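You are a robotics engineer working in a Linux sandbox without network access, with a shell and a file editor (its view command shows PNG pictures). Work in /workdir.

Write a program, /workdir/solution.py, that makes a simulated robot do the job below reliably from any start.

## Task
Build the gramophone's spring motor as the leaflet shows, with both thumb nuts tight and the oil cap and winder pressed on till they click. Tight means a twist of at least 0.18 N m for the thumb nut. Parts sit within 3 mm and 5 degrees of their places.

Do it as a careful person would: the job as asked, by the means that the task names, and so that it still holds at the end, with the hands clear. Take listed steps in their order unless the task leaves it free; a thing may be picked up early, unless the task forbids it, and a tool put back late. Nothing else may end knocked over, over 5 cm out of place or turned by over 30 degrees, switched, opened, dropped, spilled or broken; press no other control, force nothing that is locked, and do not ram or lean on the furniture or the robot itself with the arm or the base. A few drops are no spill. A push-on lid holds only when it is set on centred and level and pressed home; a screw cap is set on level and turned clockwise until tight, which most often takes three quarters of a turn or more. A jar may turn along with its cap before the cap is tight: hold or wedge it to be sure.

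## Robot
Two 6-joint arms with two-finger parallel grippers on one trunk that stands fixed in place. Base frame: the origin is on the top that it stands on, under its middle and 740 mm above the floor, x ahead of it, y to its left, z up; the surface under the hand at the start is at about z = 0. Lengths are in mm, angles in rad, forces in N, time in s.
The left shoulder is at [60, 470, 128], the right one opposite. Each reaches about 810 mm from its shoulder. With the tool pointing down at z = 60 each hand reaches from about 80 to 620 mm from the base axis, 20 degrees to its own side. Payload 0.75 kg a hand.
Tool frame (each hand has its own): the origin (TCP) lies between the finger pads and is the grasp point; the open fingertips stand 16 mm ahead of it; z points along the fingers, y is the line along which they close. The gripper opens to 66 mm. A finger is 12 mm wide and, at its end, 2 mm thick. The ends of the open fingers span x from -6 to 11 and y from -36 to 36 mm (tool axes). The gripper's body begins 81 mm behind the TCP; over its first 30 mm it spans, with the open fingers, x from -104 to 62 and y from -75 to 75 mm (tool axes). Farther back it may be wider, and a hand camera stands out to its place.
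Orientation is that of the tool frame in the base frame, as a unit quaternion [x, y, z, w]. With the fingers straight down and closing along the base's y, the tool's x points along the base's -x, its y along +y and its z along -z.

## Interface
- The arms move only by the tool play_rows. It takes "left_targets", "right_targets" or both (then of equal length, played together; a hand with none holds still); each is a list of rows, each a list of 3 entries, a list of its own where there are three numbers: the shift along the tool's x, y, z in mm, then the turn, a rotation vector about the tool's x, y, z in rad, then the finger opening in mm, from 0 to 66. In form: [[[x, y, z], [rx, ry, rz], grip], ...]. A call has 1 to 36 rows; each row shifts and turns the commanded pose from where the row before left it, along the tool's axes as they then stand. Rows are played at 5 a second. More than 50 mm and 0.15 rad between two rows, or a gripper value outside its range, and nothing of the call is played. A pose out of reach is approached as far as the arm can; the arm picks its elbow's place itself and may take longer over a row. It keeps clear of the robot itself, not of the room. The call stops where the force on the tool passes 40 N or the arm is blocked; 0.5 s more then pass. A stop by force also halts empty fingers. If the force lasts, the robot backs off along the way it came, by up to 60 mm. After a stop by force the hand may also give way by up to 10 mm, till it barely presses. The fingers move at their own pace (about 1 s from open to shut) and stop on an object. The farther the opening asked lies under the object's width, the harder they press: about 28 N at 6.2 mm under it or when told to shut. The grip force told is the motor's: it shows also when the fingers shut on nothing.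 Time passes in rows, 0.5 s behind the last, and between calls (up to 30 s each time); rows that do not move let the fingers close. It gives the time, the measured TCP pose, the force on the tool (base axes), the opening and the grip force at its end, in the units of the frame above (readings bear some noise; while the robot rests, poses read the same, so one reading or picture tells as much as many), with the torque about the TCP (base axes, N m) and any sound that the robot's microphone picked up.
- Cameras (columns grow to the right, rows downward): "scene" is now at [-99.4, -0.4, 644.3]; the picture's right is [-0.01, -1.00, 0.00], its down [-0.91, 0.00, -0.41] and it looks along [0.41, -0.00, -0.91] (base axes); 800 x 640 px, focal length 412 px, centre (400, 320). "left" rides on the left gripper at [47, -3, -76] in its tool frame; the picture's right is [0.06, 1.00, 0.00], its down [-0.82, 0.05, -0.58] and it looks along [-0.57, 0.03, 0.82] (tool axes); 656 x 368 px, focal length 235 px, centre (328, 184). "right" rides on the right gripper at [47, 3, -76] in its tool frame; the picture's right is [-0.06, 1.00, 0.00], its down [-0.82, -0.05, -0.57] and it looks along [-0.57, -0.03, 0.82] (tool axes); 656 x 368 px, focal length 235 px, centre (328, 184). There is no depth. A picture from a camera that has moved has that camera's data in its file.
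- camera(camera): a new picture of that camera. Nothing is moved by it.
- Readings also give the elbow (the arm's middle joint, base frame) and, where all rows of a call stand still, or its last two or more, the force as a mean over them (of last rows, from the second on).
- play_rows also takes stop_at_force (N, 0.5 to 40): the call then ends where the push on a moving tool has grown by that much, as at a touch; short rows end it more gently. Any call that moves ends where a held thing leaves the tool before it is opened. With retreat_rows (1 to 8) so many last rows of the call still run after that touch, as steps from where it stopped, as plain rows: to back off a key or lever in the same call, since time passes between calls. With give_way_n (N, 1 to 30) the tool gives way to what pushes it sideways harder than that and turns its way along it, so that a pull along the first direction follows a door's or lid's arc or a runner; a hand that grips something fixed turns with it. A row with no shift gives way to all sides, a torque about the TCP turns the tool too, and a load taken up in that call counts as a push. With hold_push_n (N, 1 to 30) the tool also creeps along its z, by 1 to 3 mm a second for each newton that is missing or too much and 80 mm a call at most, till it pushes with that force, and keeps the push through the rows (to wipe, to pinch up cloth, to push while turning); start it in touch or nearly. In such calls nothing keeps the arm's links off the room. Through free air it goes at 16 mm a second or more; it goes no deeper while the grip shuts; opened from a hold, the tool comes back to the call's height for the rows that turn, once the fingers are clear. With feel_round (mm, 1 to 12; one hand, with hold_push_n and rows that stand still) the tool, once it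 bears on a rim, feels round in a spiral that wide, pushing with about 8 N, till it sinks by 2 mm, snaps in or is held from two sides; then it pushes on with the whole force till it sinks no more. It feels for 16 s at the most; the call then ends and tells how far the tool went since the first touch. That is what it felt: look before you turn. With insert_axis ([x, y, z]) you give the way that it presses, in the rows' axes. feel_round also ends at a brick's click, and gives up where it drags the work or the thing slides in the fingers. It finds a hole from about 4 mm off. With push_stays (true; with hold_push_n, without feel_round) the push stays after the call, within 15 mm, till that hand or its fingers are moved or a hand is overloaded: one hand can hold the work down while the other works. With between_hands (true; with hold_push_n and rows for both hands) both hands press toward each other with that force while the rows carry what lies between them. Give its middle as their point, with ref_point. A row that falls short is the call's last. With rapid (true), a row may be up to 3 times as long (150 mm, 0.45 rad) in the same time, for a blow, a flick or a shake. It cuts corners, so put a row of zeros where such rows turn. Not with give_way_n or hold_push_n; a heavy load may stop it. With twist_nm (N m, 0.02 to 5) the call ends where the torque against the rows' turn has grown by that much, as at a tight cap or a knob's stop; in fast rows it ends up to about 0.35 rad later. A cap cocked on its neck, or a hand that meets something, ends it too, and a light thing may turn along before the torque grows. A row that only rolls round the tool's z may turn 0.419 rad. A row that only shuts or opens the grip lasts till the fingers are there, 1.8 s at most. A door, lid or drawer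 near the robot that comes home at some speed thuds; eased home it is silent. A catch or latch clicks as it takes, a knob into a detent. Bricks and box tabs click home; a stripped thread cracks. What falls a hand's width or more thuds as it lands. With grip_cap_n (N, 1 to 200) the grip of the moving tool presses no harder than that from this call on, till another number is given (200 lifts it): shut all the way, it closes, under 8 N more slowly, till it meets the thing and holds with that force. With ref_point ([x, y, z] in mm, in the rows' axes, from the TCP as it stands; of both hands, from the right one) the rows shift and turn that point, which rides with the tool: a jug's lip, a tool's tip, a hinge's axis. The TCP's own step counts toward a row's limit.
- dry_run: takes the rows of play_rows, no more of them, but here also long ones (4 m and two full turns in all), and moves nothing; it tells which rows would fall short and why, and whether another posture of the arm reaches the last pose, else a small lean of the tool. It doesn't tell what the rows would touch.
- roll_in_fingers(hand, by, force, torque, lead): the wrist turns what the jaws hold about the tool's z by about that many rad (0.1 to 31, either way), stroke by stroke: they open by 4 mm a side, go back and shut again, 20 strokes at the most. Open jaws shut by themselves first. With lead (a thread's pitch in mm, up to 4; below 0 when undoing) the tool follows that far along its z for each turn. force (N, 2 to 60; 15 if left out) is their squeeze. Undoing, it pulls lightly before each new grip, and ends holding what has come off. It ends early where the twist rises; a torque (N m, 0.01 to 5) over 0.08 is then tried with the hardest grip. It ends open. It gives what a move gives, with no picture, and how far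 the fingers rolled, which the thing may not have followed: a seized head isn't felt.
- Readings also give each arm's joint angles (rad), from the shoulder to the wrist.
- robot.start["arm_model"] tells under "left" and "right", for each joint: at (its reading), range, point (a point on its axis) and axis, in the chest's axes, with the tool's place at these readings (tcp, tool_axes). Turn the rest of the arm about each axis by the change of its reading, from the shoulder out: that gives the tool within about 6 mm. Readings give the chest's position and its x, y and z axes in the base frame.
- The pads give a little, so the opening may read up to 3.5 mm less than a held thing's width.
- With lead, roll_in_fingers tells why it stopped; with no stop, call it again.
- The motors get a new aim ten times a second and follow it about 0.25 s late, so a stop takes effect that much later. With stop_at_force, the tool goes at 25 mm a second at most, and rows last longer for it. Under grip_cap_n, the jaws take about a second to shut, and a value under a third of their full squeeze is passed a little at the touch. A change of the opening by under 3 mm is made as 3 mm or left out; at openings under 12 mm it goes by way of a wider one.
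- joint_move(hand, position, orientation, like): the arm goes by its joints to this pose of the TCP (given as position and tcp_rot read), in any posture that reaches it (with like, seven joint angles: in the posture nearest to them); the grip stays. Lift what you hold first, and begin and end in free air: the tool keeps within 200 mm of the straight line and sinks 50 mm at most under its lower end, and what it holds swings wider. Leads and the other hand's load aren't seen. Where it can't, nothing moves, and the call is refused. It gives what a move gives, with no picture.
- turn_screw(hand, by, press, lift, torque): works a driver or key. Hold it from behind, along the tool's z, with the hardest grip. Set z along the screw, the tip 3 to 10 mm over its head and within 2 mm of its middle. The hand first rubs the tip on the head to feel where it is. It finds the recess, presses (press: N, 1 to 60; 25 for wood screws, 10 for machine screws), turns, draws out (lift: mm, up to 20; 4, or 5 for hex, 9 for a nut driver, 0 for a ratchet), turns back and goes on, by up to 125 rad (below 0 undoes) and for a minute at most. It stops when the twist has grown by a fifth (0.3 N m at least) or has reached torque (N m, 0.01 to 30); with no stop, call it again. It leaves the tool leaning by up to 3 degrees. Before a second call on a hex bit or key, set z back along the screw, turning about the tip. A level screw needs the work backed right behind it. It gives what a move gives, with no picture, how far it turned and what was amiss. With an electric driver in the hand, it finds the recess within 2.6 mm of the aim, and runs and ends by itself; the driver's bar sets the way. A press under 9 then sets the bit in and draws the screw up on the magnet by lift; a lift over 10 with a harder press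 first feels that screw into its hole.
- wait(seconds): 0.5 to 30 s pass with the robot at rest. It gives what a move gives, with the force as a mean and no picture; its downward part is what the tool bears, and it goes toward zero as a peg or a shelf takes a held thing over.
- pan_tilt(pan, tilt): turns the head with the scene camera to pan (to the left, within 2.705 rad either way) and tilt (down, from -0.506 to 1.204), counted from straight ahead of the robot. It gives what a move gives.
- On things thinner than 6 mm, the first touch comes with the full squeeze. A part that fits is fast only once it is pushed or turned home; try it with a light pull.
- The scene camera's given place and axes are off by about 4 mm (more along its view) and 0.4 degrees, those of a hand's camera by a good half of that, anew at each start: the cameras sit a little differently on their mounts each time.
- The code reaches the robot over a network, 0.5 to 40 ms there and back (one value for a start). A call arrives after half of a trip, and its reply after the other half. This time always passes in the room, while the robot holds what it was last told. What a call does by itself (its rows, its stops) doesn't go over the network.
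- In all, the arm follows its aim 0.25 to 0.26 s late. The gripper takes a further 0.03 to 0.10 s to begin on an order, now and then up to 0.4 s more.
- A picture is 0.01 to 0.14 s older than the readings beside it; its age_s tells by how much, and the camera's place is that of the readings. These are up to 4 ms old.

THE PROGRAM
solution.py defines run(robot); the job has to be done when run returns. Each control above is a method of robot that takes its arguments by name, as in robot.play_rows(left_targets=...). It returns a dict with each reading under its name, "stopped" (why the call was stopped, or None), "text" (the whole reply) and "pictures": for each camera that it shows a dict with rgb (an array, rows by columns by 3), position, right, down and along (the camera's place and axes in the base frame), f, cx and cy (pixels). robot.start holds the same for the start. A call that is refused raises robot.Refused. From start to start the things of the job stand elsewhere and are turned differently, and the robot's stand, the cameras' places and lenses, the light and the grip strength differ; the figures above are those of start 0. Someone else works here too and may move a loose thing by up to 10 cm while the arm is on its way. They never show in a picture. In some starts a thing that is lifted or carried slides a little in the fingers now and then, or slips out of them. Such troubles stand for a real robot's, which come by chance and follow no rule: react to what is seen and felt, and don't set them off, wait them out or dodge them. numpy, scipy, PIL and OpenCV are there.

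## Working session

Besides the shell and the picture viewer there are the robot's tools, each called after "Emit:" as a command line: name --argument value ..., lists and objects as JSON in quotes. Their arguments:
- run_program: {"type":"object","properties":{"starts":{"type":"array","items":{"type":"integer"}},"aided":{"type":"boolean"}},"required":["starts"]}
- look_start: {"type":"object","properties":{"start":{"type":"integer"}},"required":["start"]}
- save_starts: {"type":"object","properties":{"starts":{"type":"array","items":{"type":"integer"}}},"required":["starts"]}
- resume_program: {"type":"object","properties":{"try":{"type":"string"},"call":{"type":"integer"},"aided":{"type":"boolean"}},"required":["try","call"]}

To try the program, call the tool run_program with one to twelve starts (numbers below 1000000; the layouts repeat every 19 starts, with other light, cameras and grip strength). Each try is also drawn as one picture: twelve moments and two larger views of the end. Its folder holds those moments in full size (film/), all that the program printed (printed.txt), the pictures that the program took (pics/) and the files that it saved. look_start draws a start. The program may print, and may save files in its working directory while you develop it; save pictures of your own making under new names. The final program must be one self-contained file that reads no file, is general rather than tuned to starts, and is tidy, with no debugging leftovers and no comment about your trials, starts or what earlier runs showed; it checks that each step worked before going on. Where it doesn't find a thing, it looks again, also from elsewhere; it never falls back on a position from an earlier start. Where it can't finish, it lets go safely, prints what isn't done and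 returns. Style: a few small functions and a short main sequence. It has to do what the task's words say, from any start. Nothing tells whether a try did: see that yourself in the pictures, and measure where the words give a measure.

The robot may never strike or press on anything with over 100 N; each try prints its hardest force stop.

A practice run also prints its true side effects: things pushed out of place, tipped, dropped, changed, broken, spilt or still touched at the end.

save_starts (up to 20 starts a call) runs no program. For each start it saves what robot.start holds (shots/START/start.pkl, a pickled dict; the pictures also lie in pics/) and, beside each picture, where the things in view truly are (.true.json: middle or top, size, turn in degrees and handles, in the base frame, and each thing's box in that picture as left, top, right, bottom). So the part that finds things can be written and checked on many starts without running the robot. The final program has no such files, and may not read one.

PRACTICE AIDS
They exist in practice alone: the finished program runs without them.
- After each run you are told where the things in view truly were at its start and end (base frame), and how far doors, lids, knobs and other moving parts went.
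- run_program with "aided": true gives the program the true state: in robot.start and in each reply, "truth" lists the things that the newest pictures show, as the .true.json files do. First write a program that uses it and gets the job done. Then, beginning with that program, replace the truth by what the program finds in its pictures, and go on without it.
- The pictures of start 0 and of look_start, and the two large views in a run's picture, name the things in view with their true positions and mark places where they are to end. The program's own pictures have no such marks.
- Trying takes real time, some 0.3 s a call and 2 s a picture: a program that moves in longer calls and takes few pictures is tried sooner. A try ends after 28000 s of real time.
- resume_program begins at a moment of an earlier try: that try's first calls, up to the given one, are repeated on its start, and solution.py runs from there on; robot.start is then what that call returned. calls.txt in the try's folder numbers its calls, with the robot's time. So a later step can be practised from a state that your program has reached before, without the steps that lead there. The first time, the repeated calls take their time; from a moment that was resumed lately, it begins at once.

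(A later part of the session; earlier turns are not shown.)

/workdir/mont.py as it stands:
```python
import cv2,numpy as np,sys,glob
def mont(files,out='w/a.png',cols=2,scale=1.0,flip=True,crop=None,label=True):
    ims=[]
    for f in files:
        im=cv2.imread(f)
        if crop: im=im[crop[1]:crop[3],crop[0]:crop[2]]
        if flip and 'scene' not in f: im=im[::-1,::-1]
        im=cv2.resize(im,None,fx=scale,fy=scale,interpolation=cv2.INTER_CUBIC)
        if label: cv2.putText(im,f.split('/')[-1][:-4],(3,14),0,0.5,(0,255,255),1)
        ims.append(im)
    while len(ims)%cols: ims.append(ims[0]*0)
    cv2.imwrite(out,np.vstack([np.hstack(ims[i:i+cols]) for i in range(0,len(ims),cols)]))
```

Emit:
run_program --starts '[0,16]' --aided true

```text
start 0: the program ran to its end; ended at 167 s after 235 calls; force stops 0; side effects: none; picture: runs/005_start0/film.png
truly, at the start (base frame, mm): fibre wheel middle [18.0, 273.0, 19.0], turned 120.0 degrees; spring barrel middle [96.0, 95.0, 13.0], turned -15.0 degrees; brass wheel middle [282.0, 345.0, 20.0], turned -173.0 degrees; ratchet middle [161.0, 238.0, 8.0], turned -18.0 degrees; governor middle [363.0, 176.0, 20.0], turned 136.0 degrees; motor bridge middle [266.0, -257.0, 27.0], turned -87.0 degrees; pillar middle [89.0, -235.0, 21.0], turned -4.0 degrees; rubber cushion middle [197.0, -339.0, 5.0], turned -19.0 degrees; pillar middle [131.0, -220.0, 21.0], turned -170.0 degrees; rubber cushion middle [388.0, -223.0, 5.0], turned -20.0 degrees; turntable hub middle [311.0, 86.0, 9.0], turned -33.0 degrees; thumb nut middle [136.0, -349.0, 7.0], turned -10.0 degrees; thumb nut middle [391.0, -21.0, 7.0], turned 88.0 degrees; oil cap middle [131.0, -309.0, 9.0], turned -166.0 degrees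; winder middle [138.0, -161.0, 9.0], turned -103.0 degrees; wheel board middle [280.0, 245.0, 13.0], turned -90.0 degrees
truly, at the end (base frame, mm): fibre wheel middle [18.0, 273.0, 19.0], turned 120.0 degrees; spring barrel middle [96.0, 95.0, 13.0], turned -15.0 degrees; brass wheel middle [282.0, 345.0, 20.0], turned -173.0 degrees; ratchet middle [161.0, 238.0, 8.0], turned -18.0 degrees; governor middle [363.0, 176.0, 20.0], turned 136.0 degrees; motor bridge middle [266.0, -257.0, 27.0], turned -87.0 degrees; pillar middle [89.0, -235.0, 21.0], turned -4.0 degrees; rubber cushion middle [197.0, -339.0, 5.0], turned -19.0 degrees; pillar middle [131.0, -220.0, 21.0], turned -170.0 degrees; rubber cushion middle [388.0, -223.0, 5.0], turned -20.0 degrees; turntable hub middle [311.0, 86.0, 9.0], turned -33.0 degrees; thumb nut middle [136.0, -349.0, 7.0], turned -10.0 degrees; thumb nut middle [391.0, -21.0, 7.0], turned 88.0 degrees; oil cap middle [131.0, -309.0, 9.0], turned -166.0 degrees; winder middle [138.0, -161.0, 9.0], turned -103.0 degrees; bridge rest middle [266.0, -257.0, 11.0], turned -87.0 degrees
62.88158631324768

start 16: the program ran to its end; ended at 173 s after 235 calls; force stops 0; side effects: none; picture: runs/005_start16/film.png
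truly, at the start (base frame, mm): fibre wheel middle [135.0, 237.0, 19.0], turned -161.0 degrees; spring barrel middle [182.0, 360.0, 13.0], turned -177.0 degrees; brass wheel middle [91.0, 133.0, 20.0], turned -153.0 degrees; ratchet middle [197.0, 186.0, 8.0], turned 119.0 degrees; governor middle [9.0, 205.0, 20.0], turned -172.0 degrees; motor bridge middle [254.0, -301.0, 27.0], turned -98.0 degrees; pillar middle [88.0, -275.0, 21.0], turned 33.0 degrees; rubber cushion middle [336.0, -47.0, 5.0], turned 87.0 degrees; pillar middle [2.0, -106.0, 21.0], turned 1.0 degrees; rubber cushion middle [337.0, -6.0, 5.0], turned -92.0 degrees; turntable hub middle [121.0, -199.0, 9.0], turned -85.0 degrees; thumb nut middle [156.0, -321.0, 7.0], turned 19.0 degrees; thumb nut middle [43.0, -195.0, 7.0], turned -83.0 degrees; oil cap middle [319.0, 72.0, 9.0], turned 82.0 degrees; winder middle [354.0, -267.0, 9.0], turned 74.0 degrees; leaflet middle [494.0, 49.0, 133.0], turned -93.0 degrees
truly, at the end (base frame, mm): fibre wheel middle [135.0, 237.0, 19.0], turned -161.0 degrees; spring barrel middle [182.0, 360.0, 13.0], turned -177.0 degrees; brass wheel middle [91.0, 133.0, 20.0], turned -153.0 degrees; ratchet middle [197.0, 186.0, 8.0], turned 119.0 degrees; governor middle [9.0, 205.0, 20.0], turned -172.0 degrees; motor bridge middle [254.0, -301.0, 27.0], turned -98.0 degrees; pillar middle [88.0, -275.0, 21.0], turned 33.0 degrees; rubber cushion middle [336.0, -47.0, 5.0], turned 87.0 degrees; pillar middle [2.0, -106.0, 21.0], turned 1.0 degrees; rubber cushion middle [337.0, -6.0, 5.0], turned -92.0 degrees; turntable hub middle [121.0, -199.0, 9.0], turned -85.0 degrees; thumb nut middle [156.0, -321.0, 7.0], turned 19.0 degrees; thumb nut middle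 [43.0, -195.0, 7.0], turned -83.0 degrees; oil cap middle [319.0, 72.0, 9.0], turned 82.0 degrees; winder middle [354.0, -267.0, 9.0], turned 74.0 degrees; bridge rest middle [254.0, -301.0, 11.0], turned -98.0 degrees
65.35059380531311
```

```bash
cd /workdir; ls runs runs/005*
```

```text
runs:
002_start13
003_start17
004_start1
005_start0
005_start16

runs/005_start0:
calls.txt
film
film.png
log.pkl
pics
printed.txt
solution.py

runs/005_start16:
calls.txt
film
film.png
log.pkl
pics
printed.txt
solution.py
```

```bash
cd /workdir; cat > kin.py <<'EOF'
import numpy as np
from scipy.spatial.transform import Rotation as Rot
np.set_printoptions(precision=2, suppress=True, linewidth=200)
J6=[0,1,3,4,5,6]
def rot(v): return Rot.from_rotvec(v).as_matrix()
def logr(R): return Rot.from_matrix(R).as_rotvec()
class Kin:
    def __init__(s,start,h):
        m=start['arm_model'][h]; c=np.array([0,0,128.])
        s.at=np.array(m['at'])[J6]; s.pt=np.array(m['point'])[J6]+c; s.ax=np.array(m['axis'])[J6]
        s.ax/=np.linalg.norm(s.ax,axis=1)[:,None]
        s.tcp=np.array(m['tcp'])+c; s.R=Rot.from_matrix(np.array(m['tool_axes']).T).as_matrix()
    def fk(s,q):
        R=np.eye(3);t=np.zeros(3);A=[];P=[]
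        for i in range(6):
            A.append(R@s.ax[i]);P.append(R@s.pt[i]+t)
            Ri=rot(s.ax[i]*(q[i]-s.at[i])); t=t+R@(s.pt[i]-Ri@s.pt[i]); R=R@Ri
        p=R@s.tcp+t; A=np.array(A);P=np.array(P)
        return p,R@s.R,np.vstack([np.cross(A,p-P).T,A.T]),P
    def ik(s,p,R,q):
        q=q.copy()
        for _ in range(20):
            p1,R1,J,_=s.fk(q); q+=np.linalg.solve(J,np.r_[p-p1,logr(R@R1.T)])
        return q
EOF
cat > a1.py <<'EOF'
from kin import *
import pickle,sys
D=pickle.load(open(f'runs/005_start{sys.argv[1]}/log.pkl','rb'))
for h in('left','right')[:int(sys.argv[2])]:
    K=Kin(D['start'],h);qp=None
    for n,e in enumerate([e for e in D['log'] if e['h']==h]):
        r=e['r'];q=np.array(r[h+'_joint angles'])[J6];p=np.array(r[h+'_position']);R=Rot.from_quat(r[h+'_tcp_rot']).as_matrix()
        p1,R1,J,P=K.fk(q); qc=K.ik(*e['cmd'],q)
        tau=J.T@np.r_[np.array(r[h+'_contact_force'])/1000,r[h+'_wrist_torque']]
        if qp is not None and (n<30 or n>64):print(n,'fk',np.round(p1-p,1),'dq',np.round((q-qp)*1000).astype(int),'qc-q',np.round((qc-q)*1000,1),'tau',tau)
        qp=q
EOF
python3 a1.py 0 1
```

```text
1 fk [-0.3  0.4  0.2] dq [ 812  727 -583  -12 -143  808] qc-q [ -1.5  11.  -16.2   2.7   7.   -0.1] tau [ 0.42  1.22  2.32  0.27  1.06 -0.02]
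2 fk [ 0.  -0.2  0.3] dq [-150  194  -56  217   76   -7] qc-q [  2.9  12.1 -14.2   8.8  11.1  -0.5] tau [ 0.26  0.38  1.88 -0.13  1.2  -0.  ]
3 fk [-0.5 -0.3 -0.4] dq [  -2 -167  145  -42    2 -290] qc-q [ -2.6 -18.    6.7   1.4   3.9  -1.2] tau [-0.47  0.2  -1.92 -0.02 -1.6   0.  ]
4 fk [ 0.1 -0.1 -0.1] dq [ 213   -4  -80 -239   37 -462] qc-q [-1.7 -1.1 -4.9  5.9 -0.2 -6.2] tau [ 0.1   0.56  1.67  0.11  0.96 -0.01]
5 fk [-0.6 -0.5  0.8] dq [ -26  581 -870   35  354  -77] qc-q [-1.3  7.5  0.8 10.7  3.3 -3.4] tau [0.4  1.05 1.98 0.11 1.95 0.  ]
6 fk [ 0.5 -0.1  0.1] dq [  78 -337  568  -70 -455 -511] qc-q [  1.5 -28.8  13.9   7.8  -7.7  -6.5] tau [-0.09 -0.52 -2.95 -0.17 -2.33 -0.02]
7 fk [-0.1  0.2 -0.4] dq [-241  -83  248  426  101 1040] qc-q [  1.8 -23.6  11.1   4.7  -2.3   3.1] tau [-0.62 -0.   -2.24  0.07 -1.7  -0.02]
8 fk [-0.3 -0.1 -0. ] dq [  44  -41  -41 -170  153 -379] qc-q [  3.8 -24.8  -0.9  -0.6  -1.3  -3.8] tau [-0.22  1.14  0.46 -0.14 -0.46  0.01]
9 fk [0.4 0.1 0.8] dq [  85   79 -190  -89 -317  836] qc-q [ 2.   5.3 -3.9  2.5 -5.1  4.6] tau [-0.29  1.3   2.66 -0.14  1.82 -0.01]
10 fk [-0.4 -0.5  0.5] dq [ -87 -370  616   95 -173 -103] qc-q [ -1.9 -13.7   7.4   8.5   0.2  -4.5] tau [-0.31  0.19 -1.59 -0.04 -1.13 -0.01]
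11 fk [-0.1 -0.3 -0.4] dq [   44   721 -1169    19   635   127] qc-q [ 2.  -1.6  9.7 10.6 -4.2  0.8] tau [ 0.07  0.92  1.87 -0.15  1.86  0.03]
12 fk [-0.  -0.2  0.6] dq [   9 -487  928  -74 -440 -263] qc-q [  1.2 -18.3   9.8   3.5  -0.   -6.3] tau [-0.13 -0.06 -2.07  0.12 -1.49  0.04]
13 fk [-0.4 -0.2  0.4] dq [  31  382 -752  -20  665 -599] qc-q [  0.4  11.9 -19.4   6.   12.2  -5.7] tau [ 0.27  0.98  2.09  0.05  1.51 -0.04]
14 fk [ 0.5 -0.1 -0.7] dq [ -21   89  -92   64 -199  651] qc-q [ -0.8  -7.6  18.1  10.5 -17.8   2.2] tau [-0.16  0.98  2.31 -0.24  2.23  0.02]
15 fk [ 0.  -0.1  0.6] dq [ -52 -482  722  -16 -340 -174] qc-q [ -2.5 -18.5   8.9   1.7   0.2  -9.1] tau [-0.26 -0.27 -2.08  0.1  -1.37  0.01]
16 fk [-0.  -0.   0.2] dq [  22   84  -42   23 -120  146] qc-q [  2.7  10.9 -14.8   5.9  -1.6   3.9] tau [-0.    0.44  2.01 -0.19  1.5   0.01]
17 fk [ 0.1 -0.3 -0.2] dq [ -3   9 -14   2  -2   0] qc-q [-0.2  6.  -7.4  3.5  3.8 -1.5] tau [ 0.3   0.86  2.15 -0.15  1.2   0.01]
18 fk [-0.4  0.2 -0.6] dq [-5  2 -1  0  2 -7] qc-q [ -1.1   8.2 -13.1   3.1   5.2   0.2] tau [ 0.29  0.63  2.27 -0.11  1.44 -0.  ]
19 fk [-0.3 -0.1  0.4] dq [-7  3 -7  0  3 -7] qc-q [  0.1   9.5 -13.    2.7   5.7   1.9] tau [ 0.22  0.57  2.15 -0.13  1.4   0.  ]
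20 fk [ 0.6 -0.2  0.8] dq [ -6   5 -11   0   4  -3] qc-q [ 0.3  8.9 -9.   2.3  5.2 -0.4] tau [0.42 0.61 2.21 0.08 1.37 0.01]
21 fk [ 0.4  0.1 -0.2] dq [-5  6 -5 -2  3 -4] qc-q [ -0.4   7.4 -11.1   3.9   5.8  -1.6] tau [0.4  0.67 2.33 0.03 1.48 0.01]
22 fk [ 0.  -0.2  0.2] dq [ -5   5 -11   0   4  -5] qc-q [-1.2  6.9 -7.4  3.4  5.4 -1.8] tau [0.34 0.67 2.39 0.04 1.51 0.04]
23 fk [-0.1 -0.2  0.2] dq [0 0 0 0 0 0] qc-q [ 4.6  2.4 -0.1  3.9  1.8  3.4] tau [0.23 0.13 0.66 0.12 0.48 0.01]
24 fk [ 0.4  0.1 -0.2] dq [5 0 2 0 0 5] qc-q [ 5.3 -2.1  5.   4.3 -1.8  3.6] tau [ 0.14 -0.34 -0.69  0.15 -0.28  0.03]
25 fk [ 0.1  0.2 -0.2] dq [ 7  0  7  0 -4  6] qc-q [ 4.1 -6.5  5.   4.7 -1.3  2.9] tau [-0.25 -0.41 -1.49  0.05 -0.92 -0.  ]
26 fk [-0.1  0.3 -0.2] dq [ 5  0  4  0 -2  3] qc-q [  4.9 -10.8   7.9   5.1  -2.8   5.2] tau [-0.33 -0.68 -1.86  0.03 -1.08 -0.  ]
27 fk [ 0.3 -0.  -0.2] dq [ 6  0  7  0 -5  7] qc-q [  4.8 -15.    7.6   5.5  -1.2   3.5] tau [-0.05 -0.66 -2.04  0.14 -1.22 -0.02]
28 fk [-0.3 -0.3  0.5] dq [ 7 -2  8  0 -3  5] qc-q [  3.7 -17.1   6.2   5.9  -1.6   3.9] tau [-0.16 -0.09 -2.2   0.1  -1.66 -0.01]
29 fk [-0.4  0.   0.1] dq [ 7  0  4  0 -2  7] qc-q [  2.6 -21.2   8.7   6.3  -2.9   2.3] tau [-0.31 -0.17 -2.07  0.01 -1.55 -0.03]
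65 fk [ 0.4  0.2 -0.3] dq [-2  0  0  0  5  0] qc-q [  0.7 -20.3  -6.    5.9   4.7  -0.6] tau [ 0.09  1.33 -0.16  0.04 -0.95  0.02]
66 fk [ 0.4 -0.1  0.7] dq [ 0 -4 -2  0  7  0] qc-q [  0.7 -17.3 -12.4   5.8   7.    1. ] tau [-0.17  1.66  0.54 -0.12 -0.54  0.02]
67 fk [0.3 0.4 0.3] dq [  0   0 -12   0  11   0] qc-q [  0.7 -18.3  -8.9   5.8   5.4   2.5] tau [-0.39  0.97  0.55 -0.25 -0.2   0.  ]
68 fk [0.5 0.  0.5] dq [ 0  0 -9  0 10  1] qc-q [  0.7 -19.1  -8.6   5.8   4.8   3. ] tau [-0.02  2.03  1.15 -0.14 -0.26  0.03]
69 fk [ 0.4  0.  -0.1] dq [ 0  0 -7  0  9  2] qc-q [  0.7 -19.9 -10.5   5.8   5.2   2.6] tau [-0.07  1.29  0.07 -0.06 -0.76 -0.03]
70 fk [ 0.4 -0.2  0.6] dq [ 0 -1 -9  0  9  2] qc-q [  0.7 -19.5 -10.5   5.8   5.8   2.2] tau [-0.05  1.7   0.7  -0.11 -0.44 -0.03]
71 fk [ 0.5 -0.5  0.2] dq [ 0  0  0  0 -4  0] qc-q [  0.7 -18.9  -1.5   5.8   0.2   0.6] tau [-0.28  0.42 -1.04  0.01 -1.01  0.02]
72 fk [ 0.   0.4 -0.5] dq [ 0  0  6  0 -9  0] qc-q [  0.7 -18.1   1.4   5.8  -0.2  -1. ] tau [-0.15  0.01 -2.24  0.12 -1.78  0.01]
73 fk [0.2 0.4 0.4] dq [ 0 -2  7  0 -8 -2] qc-q [  0.7 -15.3   3.1   5.8  -1.6  -0.5] tau [-0.07 -0.18 -2.54  0.19 -1.92 -0.02]
74 fk [0.2 0.3 0.1] dq [  0   0   8   0 -11   0] qc-q [  0.7 -14.3   3.6   5.8   0.   -2. ] tau [-0.06 -0.22 -1.89  0.13 -1.35 -0.01]
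75 fk [ 0.1  0.1 -0.2] dq [ 0  0 11  0 -9 -2] qc-q [  0.7 -13.3   1.    5.9  -0.3  -1.6] tau [-0.07 -0.39 -2.28  0.15 -1.57  0.02]
76 fk [-0.1  0.1 -0.1] dq [ 0  0  5  0 -8 -1] qc-q [  0.7 -12.1   4.2   5.9  -1.6  -2.1] tau [-0.47 -0.19 -1.9  -0.04 -1.36  0.01]
77 fk [ 0.1 -0.1 -0. ] dq [ 0  0  5  0 -9  0] qc-q [  0.7 -10.9   7.3   6.   -1.8  -3.6] tau [-0.44 -0.58 -1.83 -0.01 -1.09  0.03]
78 fk [ 0.3 -0.2  0.4] dq [ 0 -2  7  0 -9 -2] qc-q [ 0.7 -7.6  8.2  6.1 -1.9 -3.1] tau [-0.57 -0.56 -1.74 -0.08 -1.03  0.01]
79 fk [ 0.2 -0.2  0.2] dq [  0   0  13   0 -10  -2] qc-q [ 0.7 -6.1  3.   6.2 -1.  -2.6] tau [-0.18 -0.56 -1.76  0.06 -1.02 -0.01]
80 fk [ 0.2  0.2 -0. ] dq [ 0  0  7  0 -9 -3] qc-q [ 0.7 -4.6  3.7  6.3 -1.1 -1.1] tau [ 0.14 -0.05 -1.26  0.14 -0.86 -0.  ]
81 fk [ 0.  -0.   0.2] dq [ 0  0  5  0 -9  0] qc-q [ 0.7 -3.   6.2  6.4 -1.1 -2.6] tau [-0.28 -0.63 -1.12 -0.03 -0.48  0.04]
82 fk [ 0.1 -0.2 -0.2] dq [  0   0  10   0 -10  -2] qc-q [ 0.7 -1.2  3.6  6.5 -0.1 -2.1] tau [-0.16 -0.62 -1.11  0.02 -0.46  0.02]
83 fk [ 0.2 -0.1  0.4] dq [0 0 0 0 2 0] qc-q [ 0.7 -3.  -3.8  6.4  6.9 -0.6] tau [ 0.25 -0.01  0.15  0.1   0.02 -0.  ]
84 fk [0.1 0.  0.4] dq [ 0  0 -3  0 10  0] qc-q [ 0.7 -4.6 -8.3  6.3  5.9  0.9] tau [ 0.11  0.93  1.6  -0.12  0.73 -0.05]
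85 fk [0.1 0.2 0.4] dq [ 0  0 -7  0  9  0] qc-q [ 0.7 -6.1 -9.   6.2  6.   2.4] tau [ 0.29  0.94  1.54 -0.    0.65 -0.  ]
86 fk [0.2 0.3 0.1] dq [ 0  0 -7  0 10  2] qc-q [ 0.7 -7.6 -9.8  6.1  5.1  1.9] tau [0.29 0.93 1.35 0.01 0.5  0.01]
87 fk [ 0.3  0.  -0. ] dq [ 0  0 -7  0  7  1] qc-q [  0.7  -8.9 -10.7   6.    7.2   2.4] tau [ 0.15  0.88  1.23 -0.05  0.43 -0.04]
88 fk [0.2 0.3 0.2] dq [ 0  0 -9  0 11  2] qc-q [  0.7 -10.1  -9.8   5.9   5.4   1.9] tau [-0.01  0.48  1.04 -0.09  0.48 -0.03]
89 fk [ 0.  -0.   0.1] dq [-754 -909  660 -148  171 -736] qc-q [ 4.2 -0.1 -6.8 -8.7  5.2 -0.4] tau [ 0.03  0.25 -0.67  0.1  -0.78  0.03]
```

```bash
cd /workdir; python3 -c "
from mont import *
f=sorted(glob.glob('runs/005_start0/pics/*_left.png'))[1:]
g=sorted(glob.glob('runs/005_start16/pics/*_right.png'))[1:]
mont([f[0],f[2],f[3],f[14],g[1],g[4]],scale=1.3)
"
```

```text
(no output)
```

View /workdir/w/a.png

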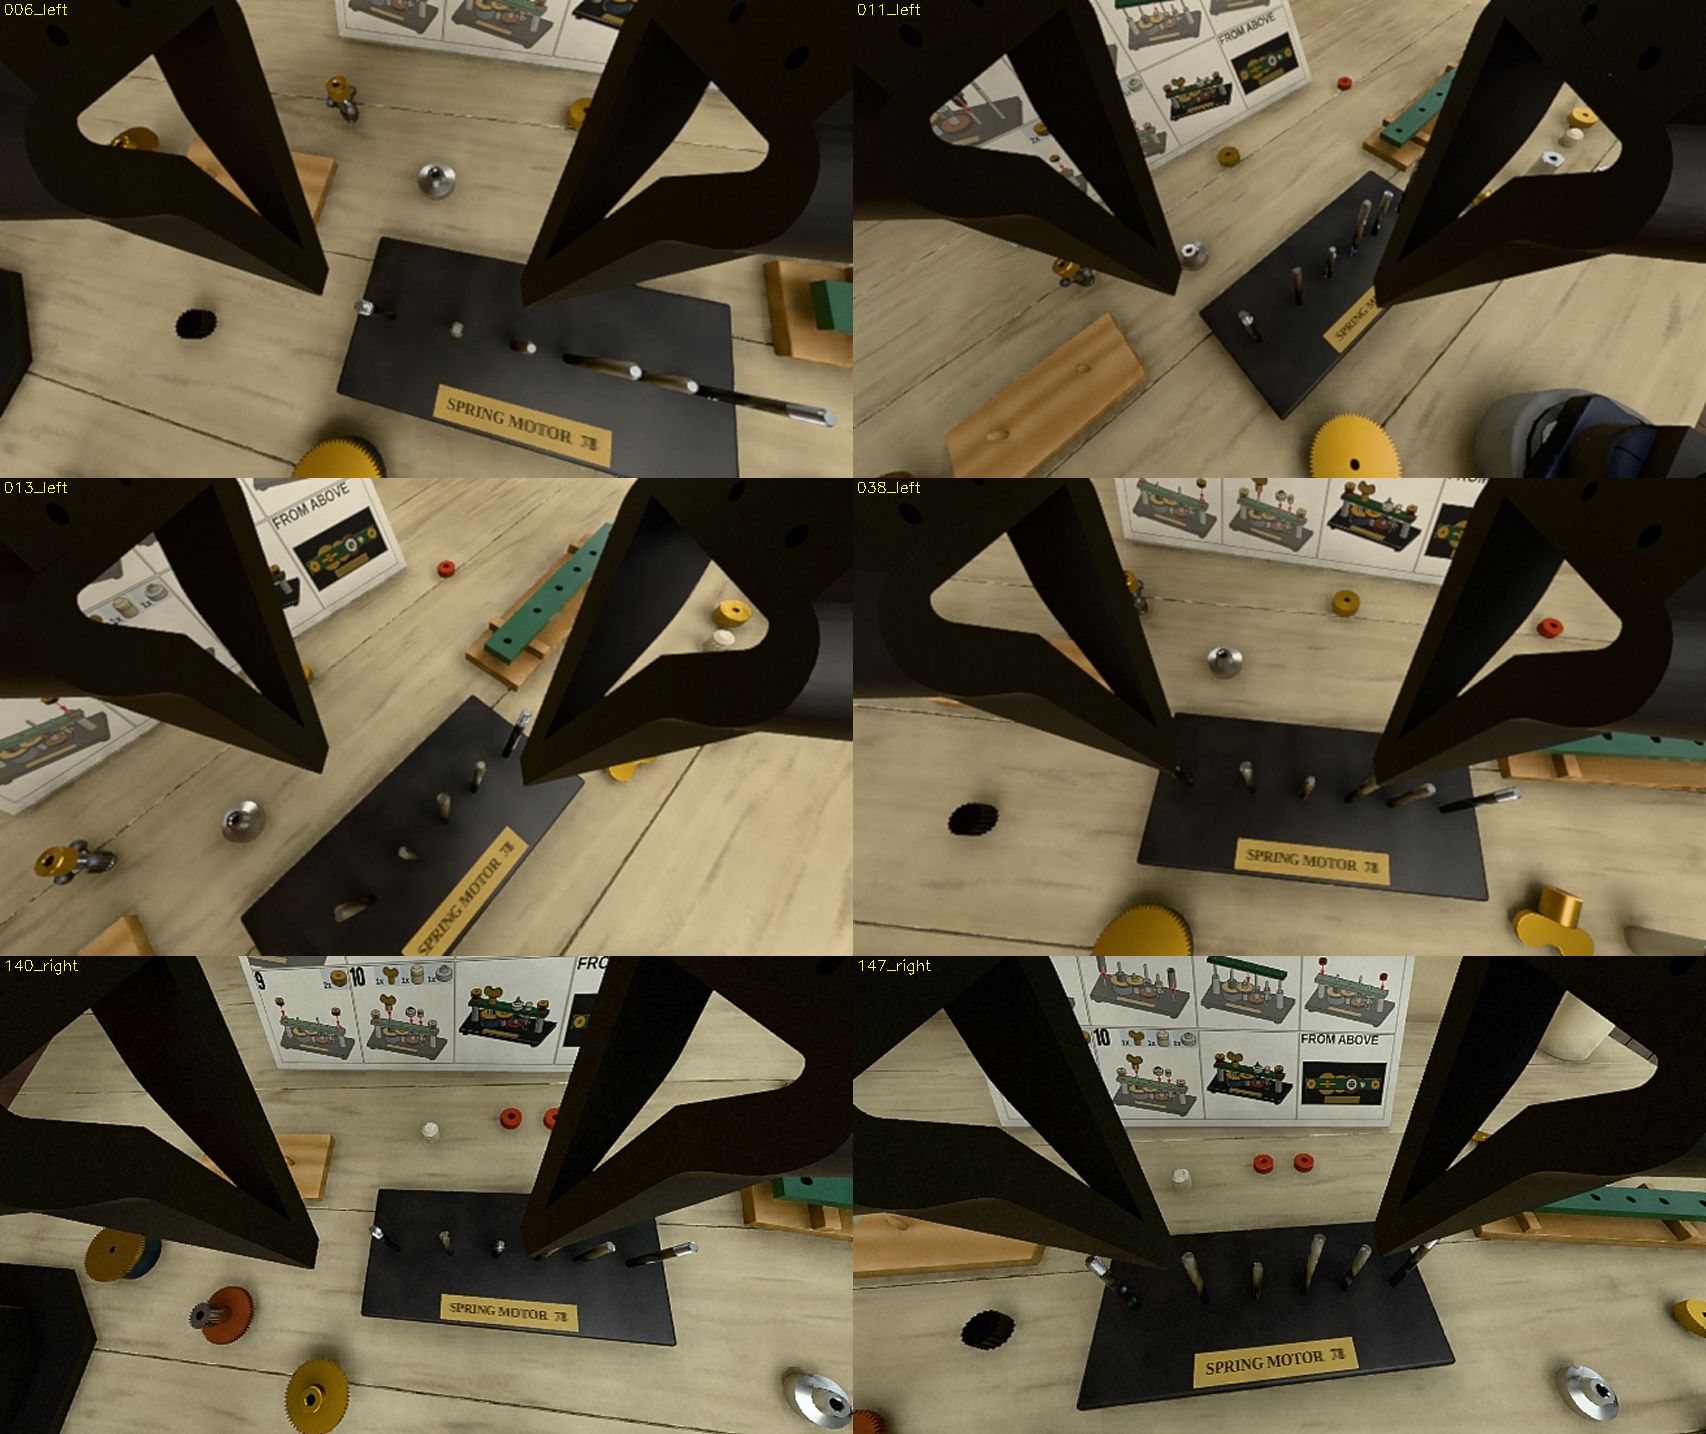

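```bash
cd /workdir; cat > vis.py <<'EOF'
from kin import *
import cv2
from scipy.ndimage import map_coordinates
def T_(R,p):
    T=np.eye(4);T[:3,:3]=R;T[:3,3]=p;return T
def camT(pic):
    return T_(Rot.from_matrix(np.array([pic['right'],pic['down'],pic['along']]).T).as_matrix(),pic['position'])
def ap(T,P): return P@T[:3,:3].T+T[:3,3]
inv=np.linalg.inv
def proj(pic,Pc): return Pc[...,:2]/Pc[...,2:]*pic['f']+[pic['cx']-.5,pic['cy']-.5]
def step(x): return T_(rot(x[3:]),x[:3])
def seg(a,b,n):
    a=np.array(a,float);b=np.array(b,float);t=(np.arange(n)+.5)/n
    return a+(b-a)*t[:,None],np.tile((b-a)/np.linalg.norm(b-a),(n,1))
def bedpts(c,G):
    P=[];D=[];S=[];I=[]
    L,W,zt,zb=G['L'],G['W'],G['zt'],G['zb']
    cs=[(-W,-L),(W,-L),(W,L),(-W,L)]
    for i in range(4):
        a,b=np.array(cs[i]),np.array(cs[(i+1)%4]);m=(a+b)/2;n=m/np.linalg.norm(m)
        z=zb if (c[:2]-m)@n>0 else zt
        p,d=seg([*(a*.97+b*.03),z],[*(b*.97+a*.03),z],int(np.linalg.norm(a-b)/3));P.append(p);D.append(d);S+=[1]*len(p);I+=[i+4*(z==zb)]*len(p)
    x0,x1,l=G['x0'],G['x1'],G['l']
    cs=[(x0,-l),(x1,-l),(x1,l),(x0,l)]
    for i in range(4):
        a,b=np.array(cs[i]),np.array(cs[(i+1)%4])
        p,d=seg([*(a*.94+b*.06),G['zl']],[*(b*.94+a*.06),G['zl']],int(np.linalg.norm(a-b)/2));P.append(p);D.append(d);S+=[-1]*len(p);I+=[8+i]*len(p)
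    return np.vstack(P),np.vstack(D),np.array(S),np.array(I)
def edges(pic,gray,free,T,P,D,S,rng):
    Pc=ap(T,P);u=proj(pic,Pc);t=proj(pic,ap(T,P+D*.1))-u;t/=np.linalg.norm(t,axis=1)[:,None]
    n=np.c_[-t[:,1],t[:,0]]
    s=np.arange(-rng-3,rng+3.01,.5)
    X=u[:,None]+n[:,None]*s[:,None]
    g=map_coordinates(gray,[X[...,1],X[...,0]],order=1,mode='nearest')
    ok=map_coordinates(free,[X[...,1],X[...,0]],order=0,cval=0)>0
    d=(g[:,4:]-g[:,:-4])*S[:,None]*(ok[:,4:]&ok[:,:-4]);s=s[2:-2]
    k=np.argmax(d[:,4:-4]*np.exp(-.5*(s[4:-4]/rng/1.2)**2),1)+4;r=np.arange(len(k))
    w=np.stack([np.maximum(d[r,k+j]-.3*d[r,k],0) for j in range(-4,5)],1)
    off=s[k]+(w@np.arange(-4,5)*.5)/(w.sum(1)+1e-9)
    good=(d[r,k]>20)&(Pc[:,2]>10)&ok[r,k+2]&ok[r,k-2]&ok[r,k+6]
    return u+n*off[:,None],n,good
def fitbed(pic,free,T,G,rngs=(25,20,12,8,4,3,2)):
    gray=cv2.GaussianBlur(pic['rgb'][...,:2].mean(2).astype('f'),(0,0),.6)
    T0=T.copy()
    for rng in rngs:
        P,D,S,I=bedpts(inv(T)[:3,3],G)
        m,n,g=edges(pic,gray,free,T,P,D,S,rng)
        for it in range(8):
            res=lambda x:((proj(pic,ap(step(x)@T,P[g]))-m[g])*n[g]).sum(1)
            r=res(np.zeros(6));J=np.array([(res(e*1e-4)-r)/1e-4 for e in np.eye(6)]).T
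            w=1/(1+(r/(rng*(.5 if it<3 else .2)))**2)**2/(rng*.4)**2
            dT=T@inv(T0);x0=np.r_[dT[:3,3],logr(dT[:3,:3])];W=np.diag(1/np.array([10,10,10,.07,.07,.07])**2)
            T=step(-np.linalg.solve(J.T@(J*w[:,None])+W,J.T@(w*r)+W@x0))@T
    r=res(np.zeros(6));k=abs(r)<1
    return T,dict(P=P[g][k],m=m[g][k],n=n[g][k],I=I[g][k],r=r[k],tot=g.sum())
G0=dict(L=115,W=55,zt=16,zb=8,x0=-47,x1=-29,l=42,zl=16.3)
EOF
cat > a2.py <<'EOF'
from vis import *
import pickle
from mont import mont
out=[]
for s in (0,16):
  D=pickle.load(open(f'runs/005_start{s}/log.pkl','rb'))
  for h in('left','right'):
    E=[e for e in D['log'] if e['h']==h and 'pic' in e]
    mx=np.percentile([e['pic']['rgb'].mean(2) for e in E[:14]],95,axis=0)
    free=cv2.erode((mx>75).astype('u1'),np.ones((5,5)),borderValue=0)
    cv2.imwrite(f'w/free{s}{h}.png',free*255)
    for i,e in enumerate(E):
        pic=e['pic'];B=T_(np.eye(3),[200,0,0]);T0=inv(camT(pic))@B
        T,f=fitbed(pic,free,T0,G0)
        C=B@inv(T);C0=camT(pic)
        print(s,h,i,len(f['r']),f['tot'],'rms %.2f'%f['r'].std(),C[:3,3]-C0[:3,3],np.degrees(logr(C[:3,:3]@C0[:3,:3].T)))
        out.append(dict(s=s,h=h,e=e,T=T,f=f,free=free))
        im=cv2.resize(pic['rgb'][...,::-1],None,fx=2,fy=2)
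        for u in proj(pic,ap(T,bedpts(inv(T)[:3,3],G0)[0])): cv2.circle(im,tuple(np.int32(u*2+1)),1,(0,0,255),-1)
        cv2.imwrite(f'w/f_{s}{h}{i:02d}.png',im)
pickle.dump(out,open('w/fits.pkl','wb'))
mont([f'w/f_0left{i:02d}.png' for i in (0,2,3,14)],scale=.6)
EOF
python3 a2.py | awk 'NR%27<16'
```

```text
0 left 0 106 190 rms 0.46 [15.38 -6.55  5.2 ] [-1.55  5.54  4.58]
0 left 1 153 156 rms 0.13 [-4.89 -4.99  6.86] [-2.22  1.34  2.48]
0 left 2 166 193 rms 0.14 [-7.49 -1.98  4.83] [-2.24  2.18  2.15]
0 left 3 153 163 rms 0.11 [-1.08  6.98 -3.36] [-2.96  1.85  1.48]
0 left 4 158 159 rms 0.14 [-3.58 -2.62 -6.76] [-2.84  2.01  1.68]
0 left 5 157 160 rms 0.12 [-6.03 -2.92  6.66] [-2.22  0.88  2.66]
0 left 6 113 113 rms 0.15 [-2.4  -3.03 -4.81] [-1.83  1.52  2.63]
0 left 7 165 172 rms 0.12 [-7.9  -2.15  7.84] [-2.67  1.39  1.96]
0 left 8 192 196 rms 0.16 [-5.85 -4.44  7.4 ] [-2.51  1.33  2.64]
0 left 9 184 187 rms 0.14 [-9.22 -2.56  9.2 ] [-2.87  0.29  1.79]
0 left 10 178 183 rms 0.15 [-5.93 -3.58  6.24] [-2.5   1.5   2.56]
0 left 11 147 184 rms 0.13 [-4.91 -2.06  4.49] [-1.95  1.63  1.8 ]
0 left 12 177 181 rms 0.13 [-7.72 -2.63  5.92] [-2.29  0.88  1.86]
0 left 13 181 186 rms 0.11 [-6.38 -4.05  6.71] [-2.36  1.39  2.29]
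0 left 14 178 183 rms 0.11 [-6.43 -3.59  7.23] [-2.39  1.32  2.44]
0 left 26 178 184 rms 0.12 [-5.88 -4.09  6.91] [-2.3   1.38  2.51]
0 right 0 149 152 rms 0.12 [ 4.26 -0.02 -7.25] [-1.38 -0.43  0.26]
0 right 1 188 208 rms 0.14 [ 0.2  -2.11  0.57] [-1.71 -0.84  0.45]
0 right 2 130 135 rms 0.10 [1.2  0.1  3.67] [-2.14 -0.51  0.53]
0 right 3 179 185 rms 0.14 [0.68 0.24 0.81] [-2.06 -0.71  0.5 ]
0 right 4 167 174 rms 0.19 [-1.3   0.37 -0.15] [-2.16 -1.31  0.12]
0 right 5 176 183 rms 0.11 [-2.79 -3.37  0.45] [-1.7  -1.53  0.43]
0 right 6 224 249 rms 0.19 [ 1.19 -1.03  4.55] [-2.03 -0.47  0.14]
0 right 7 222 258 rms 0.13 [-1.5  -2.56  3.61] [-1.77 -1.11 -0.05]
0 right 8 166 190 rms 0.11 [-0.77 -1.28  2.54] [-2.13 -0.98  0.45]
0 right 9 167 181 rms 0.13 [ 4.38 -6.14 -7.63] [-1.78 -0.29  0.27]
0 right 10 175 202 rms 0.36 [  6.92 -14.87 -14.67] [ 1.96 -0.09  0.77]
0 right 11 223 260 rms 0.17 [-0.66 -2.95  3.65] [-2.02 -1.23  0.05]
0 right 12 171 182 rms 0.13 [-0.07 -0.78  2.23] [-2.07 -0.93  0.32]
0 right 13 181 183 rms 0.14 [ 0.04 -2.05  0.4 ] [-1.87 -0.73  0.58]
0 right 14 178 183 rms 0.15 [ 0.82 -0.97  0.92] [-1.96 -0.67  0.62]
0 right 26 187 191 rms 0.15 [ 0.54 -0.99  0.71] [-2.03 -0.64  0.61]
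16 left 0 104 199 rms 0.48 [-4.26  2.29 10.71] [-0.34  0.94  5.31]
16 left 1 147 153 rms 0.10 [ 4.09  5.39 10.6 ] [-0.82  4.06  2.9 ]
16 left 2 157 177 rms 0.13 [-1.66  8.06  5.34] [-0.52  3.1   2.97]
16 left 3 184 188 rms 0.19 [ 9.47 -0.7  -2.11] [0.47 3.74 2.05]
16 left 4 175 180 rms 0.14 [ 8.77  2.62 -4.29] [-0.33  4.49  2.77]
16 left 5 162 164 rms 0.12 [ 4.55  6.23 11.98] [-0.64  3.6   2.74]
16 left 6 125 128 rms 0.09 [-3.81  6.42  8.53] [-0.54  2.07  2.83]
16 left 7 163 172 rms 0.12 [2.46 6.8  9.18] [-0.41  3.81  2.47]
16 left 8 182 186 rms 0.16 [ 4.1   4.57 10.04] [-0.65  4.24  3.28]
16 left 9 185 191 rms 0.16 [ 2.62  8.12 10.93] [-0.16  2.88  1.51]
16 left 10 174 180 rms 0.11 [ 4.74  4.93 10.23] [-0.48  4.17  3.29]
16 left 11 157 158 rms 0.15 [5.15 7.86 9.7 ] [-0.15  3.11  1.87]
16 left 12 177 183 rms 0.14 [ 4.09  7.31 11.01] [-0.13  3.14  1.72]
16 left 13 175 180 rms 0.09 [ 3.53  6.09 10.33] [-0.62  3.88  2.68]
16 left 14 181 186 rms 0.12 [ 4.16  5.72 10.42] [-0.38  4.06  2.87]
16 left 26 177 182 rms 0.10 [ 4.55  5.47 10.63] [-0.39  4.07  2.96]
16 right 0 118 121 rms 0.13 [  4.8    2.42 -11.62] [1.67 0.53 1.46]
16 right 1 182 191 rms 0.10 [-1.86 -3.13 -1.56] [ 1.33 -0.07  1.18]
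16 right 2 137 142 rms 0.09 [-0.85 -0.55 -1.73] [0.97 0.21 0.96]
16 right 3 178 185 rms 0.15 [-2.99 -3.1  -1.14] [1.1  0.04 1.25]
16 right 4 152 182 rms 0.29 [16.51 -0.61  0.87] [0.37 4.27 1.17]
16 right 5 174 182 rms 0.12 [-2.01 -1.97 -2.5 ] [ 1.04 -0.37  1.33]
16 right 6 223 228 rms 0.15 [ 1.09 -0.52 -3.41] [1.   0.78 1.27]
16 right 7 222 241 rms 0.14 [-0.42 -0.01 -2.71] [0.62 0.61 1.41]
16 right 8 184 190 rms 0.13 [-0.99 -1.14 -1.97] [0.94 0.   1.22]
16 right 9 148 153 rms 0.15 [ 0.03 -2.64 -1.58] [1.13 0.29 1.37]
16 right 10 179 224 rms 0.34 [  6.38 -10.94 -19.37] [4.27 1.01 1.95]
16 right 11 223 252 rms 0.14 [-0.89  1.13 -1.94] [ 0.48 -0.    1.36]
16 right 12 188 198 rms 0.12 [-2.42 -3.78 -2.42] [ 1.47 -0.09  1.13]
16 right 13 185 192 rms 0.11 [-1.58 -2.55 -1.4 ] [ 1.1  -0.03  1.22]
16 right 14 175 181 rms 0.12 [-2.34 -2.4  -1.4 ] [ 1.04 -0.12  1.23]
16 right 26 176 181 rms 0.11 [-2.52 -3.19 -1.55] [ 1.11 -0.15  1.24]
```

View /workdir/w/a.png

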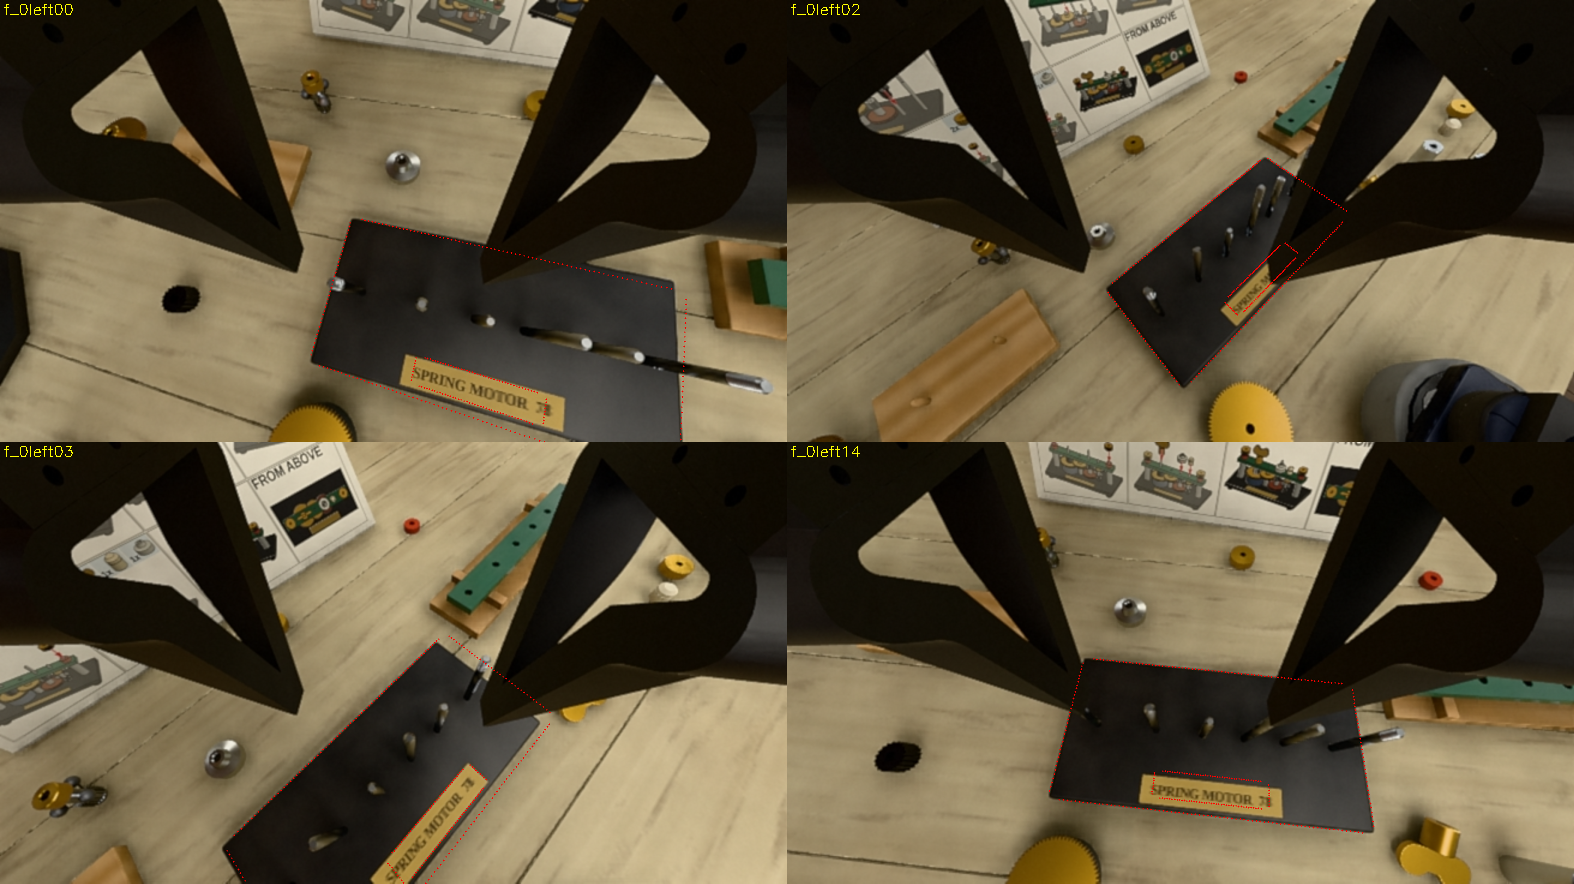

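```bash
cd /workdir; cat > a3.py <<'EOF'
from vis import *
import pickle
F=pickle.load(open('w/fits.pkl','rb'))
def rect(o,z=16):
    pic=o['e']['pic'];X,Y=np.meshgrid(np.arange(70,-70,-.25),np.arange(130,-130,-.25),indexing='ij')
    u=proj(pic,ap(o['T'],np.stack([X,Y,X*0+z],-1))).astype('f')
    return cv2.remap(pic['rgb'],u[...,0],u[...,1],cv2.INTER_CUBIC)
im=np.median([rect(o) for o in F if o['f']['r'].std()<.14 and len(o['f']['r'])>170],axis=0).astype('u1')
g=im[...,0].astype(float)
row=g[420:470,350:700].mean(0)
col=g[:,360:680].mean(1);xs=np.arange(70,-70,-.25)
d=np.gradient(col);print([ (xs[i],round(d[i])) for i in range(1,len(d)-1) if abs(d[i])>5 and abs(d[i])>=max(abs(d[i-1]),abs(d[i+1]))])
row=g[425:440].mean(0);ys=np.arange(130,-130,-.25)
d=np.gradient(row);print([ (ys[i],round(d[i])) for i in range(1,len(d)-1) if abs(d[i])>8 and abs(d[i])>=max(abs(d[i-1]),abs(d[i+1]))])
cv2.imwrite('w/a.png',im[...,::-1])
EOF
python3 a3.py
```

```text
[(np.float64(55.0), -16), (np.float64(-33.0), 28), (np.float64(-39.0), -15), (np.float64(-45.25), 13), (np.float64(-51.5), -27), (np.float64(-53.75), -7), (np.float64(-55.0), 26)]
[(np.float64(115.0), -20), (np.float64(50.75), 27), (np.float64(-51.0), -22), (np.float64(-115.0), 30)]
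```

View /workdir/w/a.png

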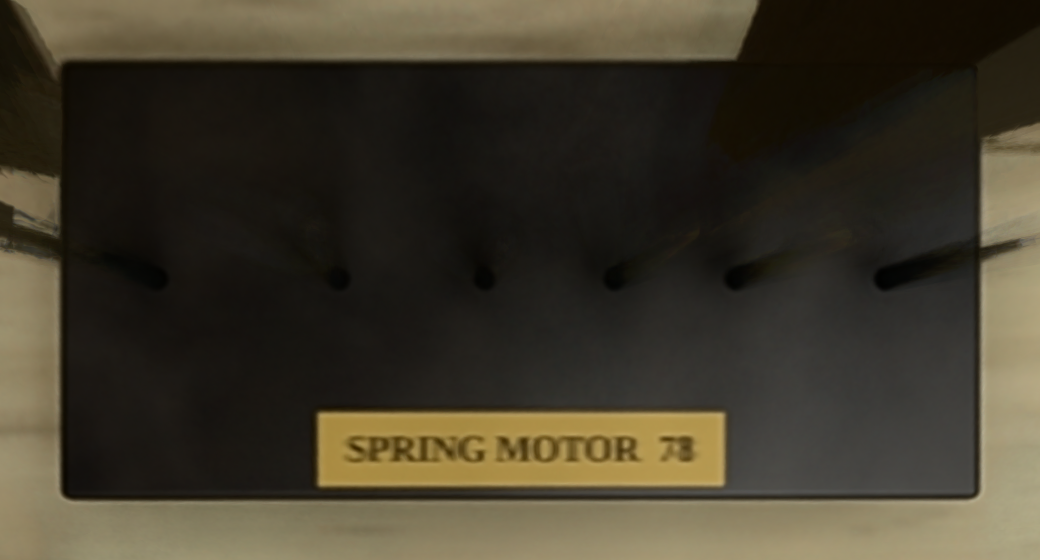

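```bash
cd /workdir; sed -i 's/^G0=.*/G0=dict(L=115,W=55,zt=16,zb=8,x0=-51.5,x1=-33,l=51,zl=16.3)/' vis.py; python3 a2.py > w/a2.txt; cat > a4.py <<'EOF'
from vis import *
import pickle
from scipy.optimize import least_squares
from scipy.sparse import lil_matrix
F=[o for o in pickle.load(open('w/fits.pkl','rb')) if len(o['f']['r'])>.9*o['f']['tot'] and len(set(o['f']['I']))>=7]
print(len(F))
keys=['W','zb','x0','x1','l','zl']
def pts(P,I,G):
    P=P.copy()
    for i in range(12):
        k=I==i
        if i<8:
            P[k,2]=G['zb'] if i>=4 else 16
            ax,v=[(1,-G['L']),(0,G['W']),(1,G['L']),(0,-G['W'])][i%4]
        else:
            P[k,2]=G['zl'];ax,v=[(1,-G['l']),(0,G['x1']),(1,G['l']),(0,G['x0'])][i-8]
        P[k,ax]=v
    return P
def res(x):
    G=dict(G0,**dict(zip(keys,x)));n=len(keys)+1
    return np.concatenate([((proj(o['e']['pic'],ap(step(x[n+6*i:n+6+6*i]*[1,1,1,.005,.005,.005])@o['T'],pts(o['f']['P'],o['f']['I'],G)))-o['f']['m'])*o['f']['n']).sum(1)+x[n-1]*np.where(o['f']['I']<8,1,-1) for i,o in enumerate(F)])
x=np.r_[[G0[k] for k in keys],0,np.zeros(6*len(F))]
S=lil_matrix((len(res(x)),len(x)));S[:,:7]=1;a=0
for i,o in enumerate(F): b=a+len(o['f']['r']);S[a:b,7+6*i:13+6*i]=1;a=b
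from scipy.optimize._numdiff import approx_derivative
for it in range(4):
    r=res(x);J=approx_derivative(res,x,sparsity=S,abs_step=1e-4);x=x-np.linalg.solve((J.T@J).toarray(),J.T@r)
    print(dict(zip(keys+['bias'],x[:7].round(2).tolist())),r.std())
for i,o in enumerate(F): o['T']=step(x[7+6*i:13+6*i]*[1,1,1,.005,.005,.005])@o['T']
pickle.dump(F,open('w/fits2.pkl','wb'))
def rect(o):
    pic=o['e']['pic'];Z,Y=np.meshgrid(np.arange(105,10,-.125),np.arange(105,-105,-.125),indexing='ij')
    u=proj(pic,ap(o['T'],np.stack([Z*0,Y,Z],-1))).astype('f')
    im=cv2.remap(pic['rgb'],u[...,0],u[...,1],cv2.INTER_CUBIC).astype('f')
    im[cv2.remap(o['free'],u[...,0],u[...,1],cv2.INTER_NEAREST)==0]=np.nan
    return im
sel=[o for o in F if inv(o['T'])[0,3]<-45]
print(len(sel))
cv2.imwrite('w/a.png',np.nanmean([rect(o) for o in sel[::2]],axis=0)[...,::-1]*1.5)
EOF
python3 a4.py 2>/dev/null
```

```text
101
{'W': 54.96, 'zb': 11.74, 'x0': -51.05, 'x1': -32.94, 'l': 50.12, 'zl': 18.36, 'bias': -0.19} 0.17598540639688412
{'W': 54.96, 'zb': 12.73, 'x0': -51.04, 'x1': -32.92, 'l': 50.12, 'zl': 18.39, 'bias': -0.19} 0.11858966598124544
{'W': 54.96, 'zb': 12.76, 'x0': -51.03, 'x1': -32.92, 'l': 50.12, 'zl': 18.4, 'bias': -0.19} 0.11701320976933552
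{'W': 54.96, 'zb': 12.77, 'x0': -51.03, 'x1': -32.92, 'l': 50.12, 'zl': 18.4, 'bias': -0.19} 0.11701159220762383
13
```

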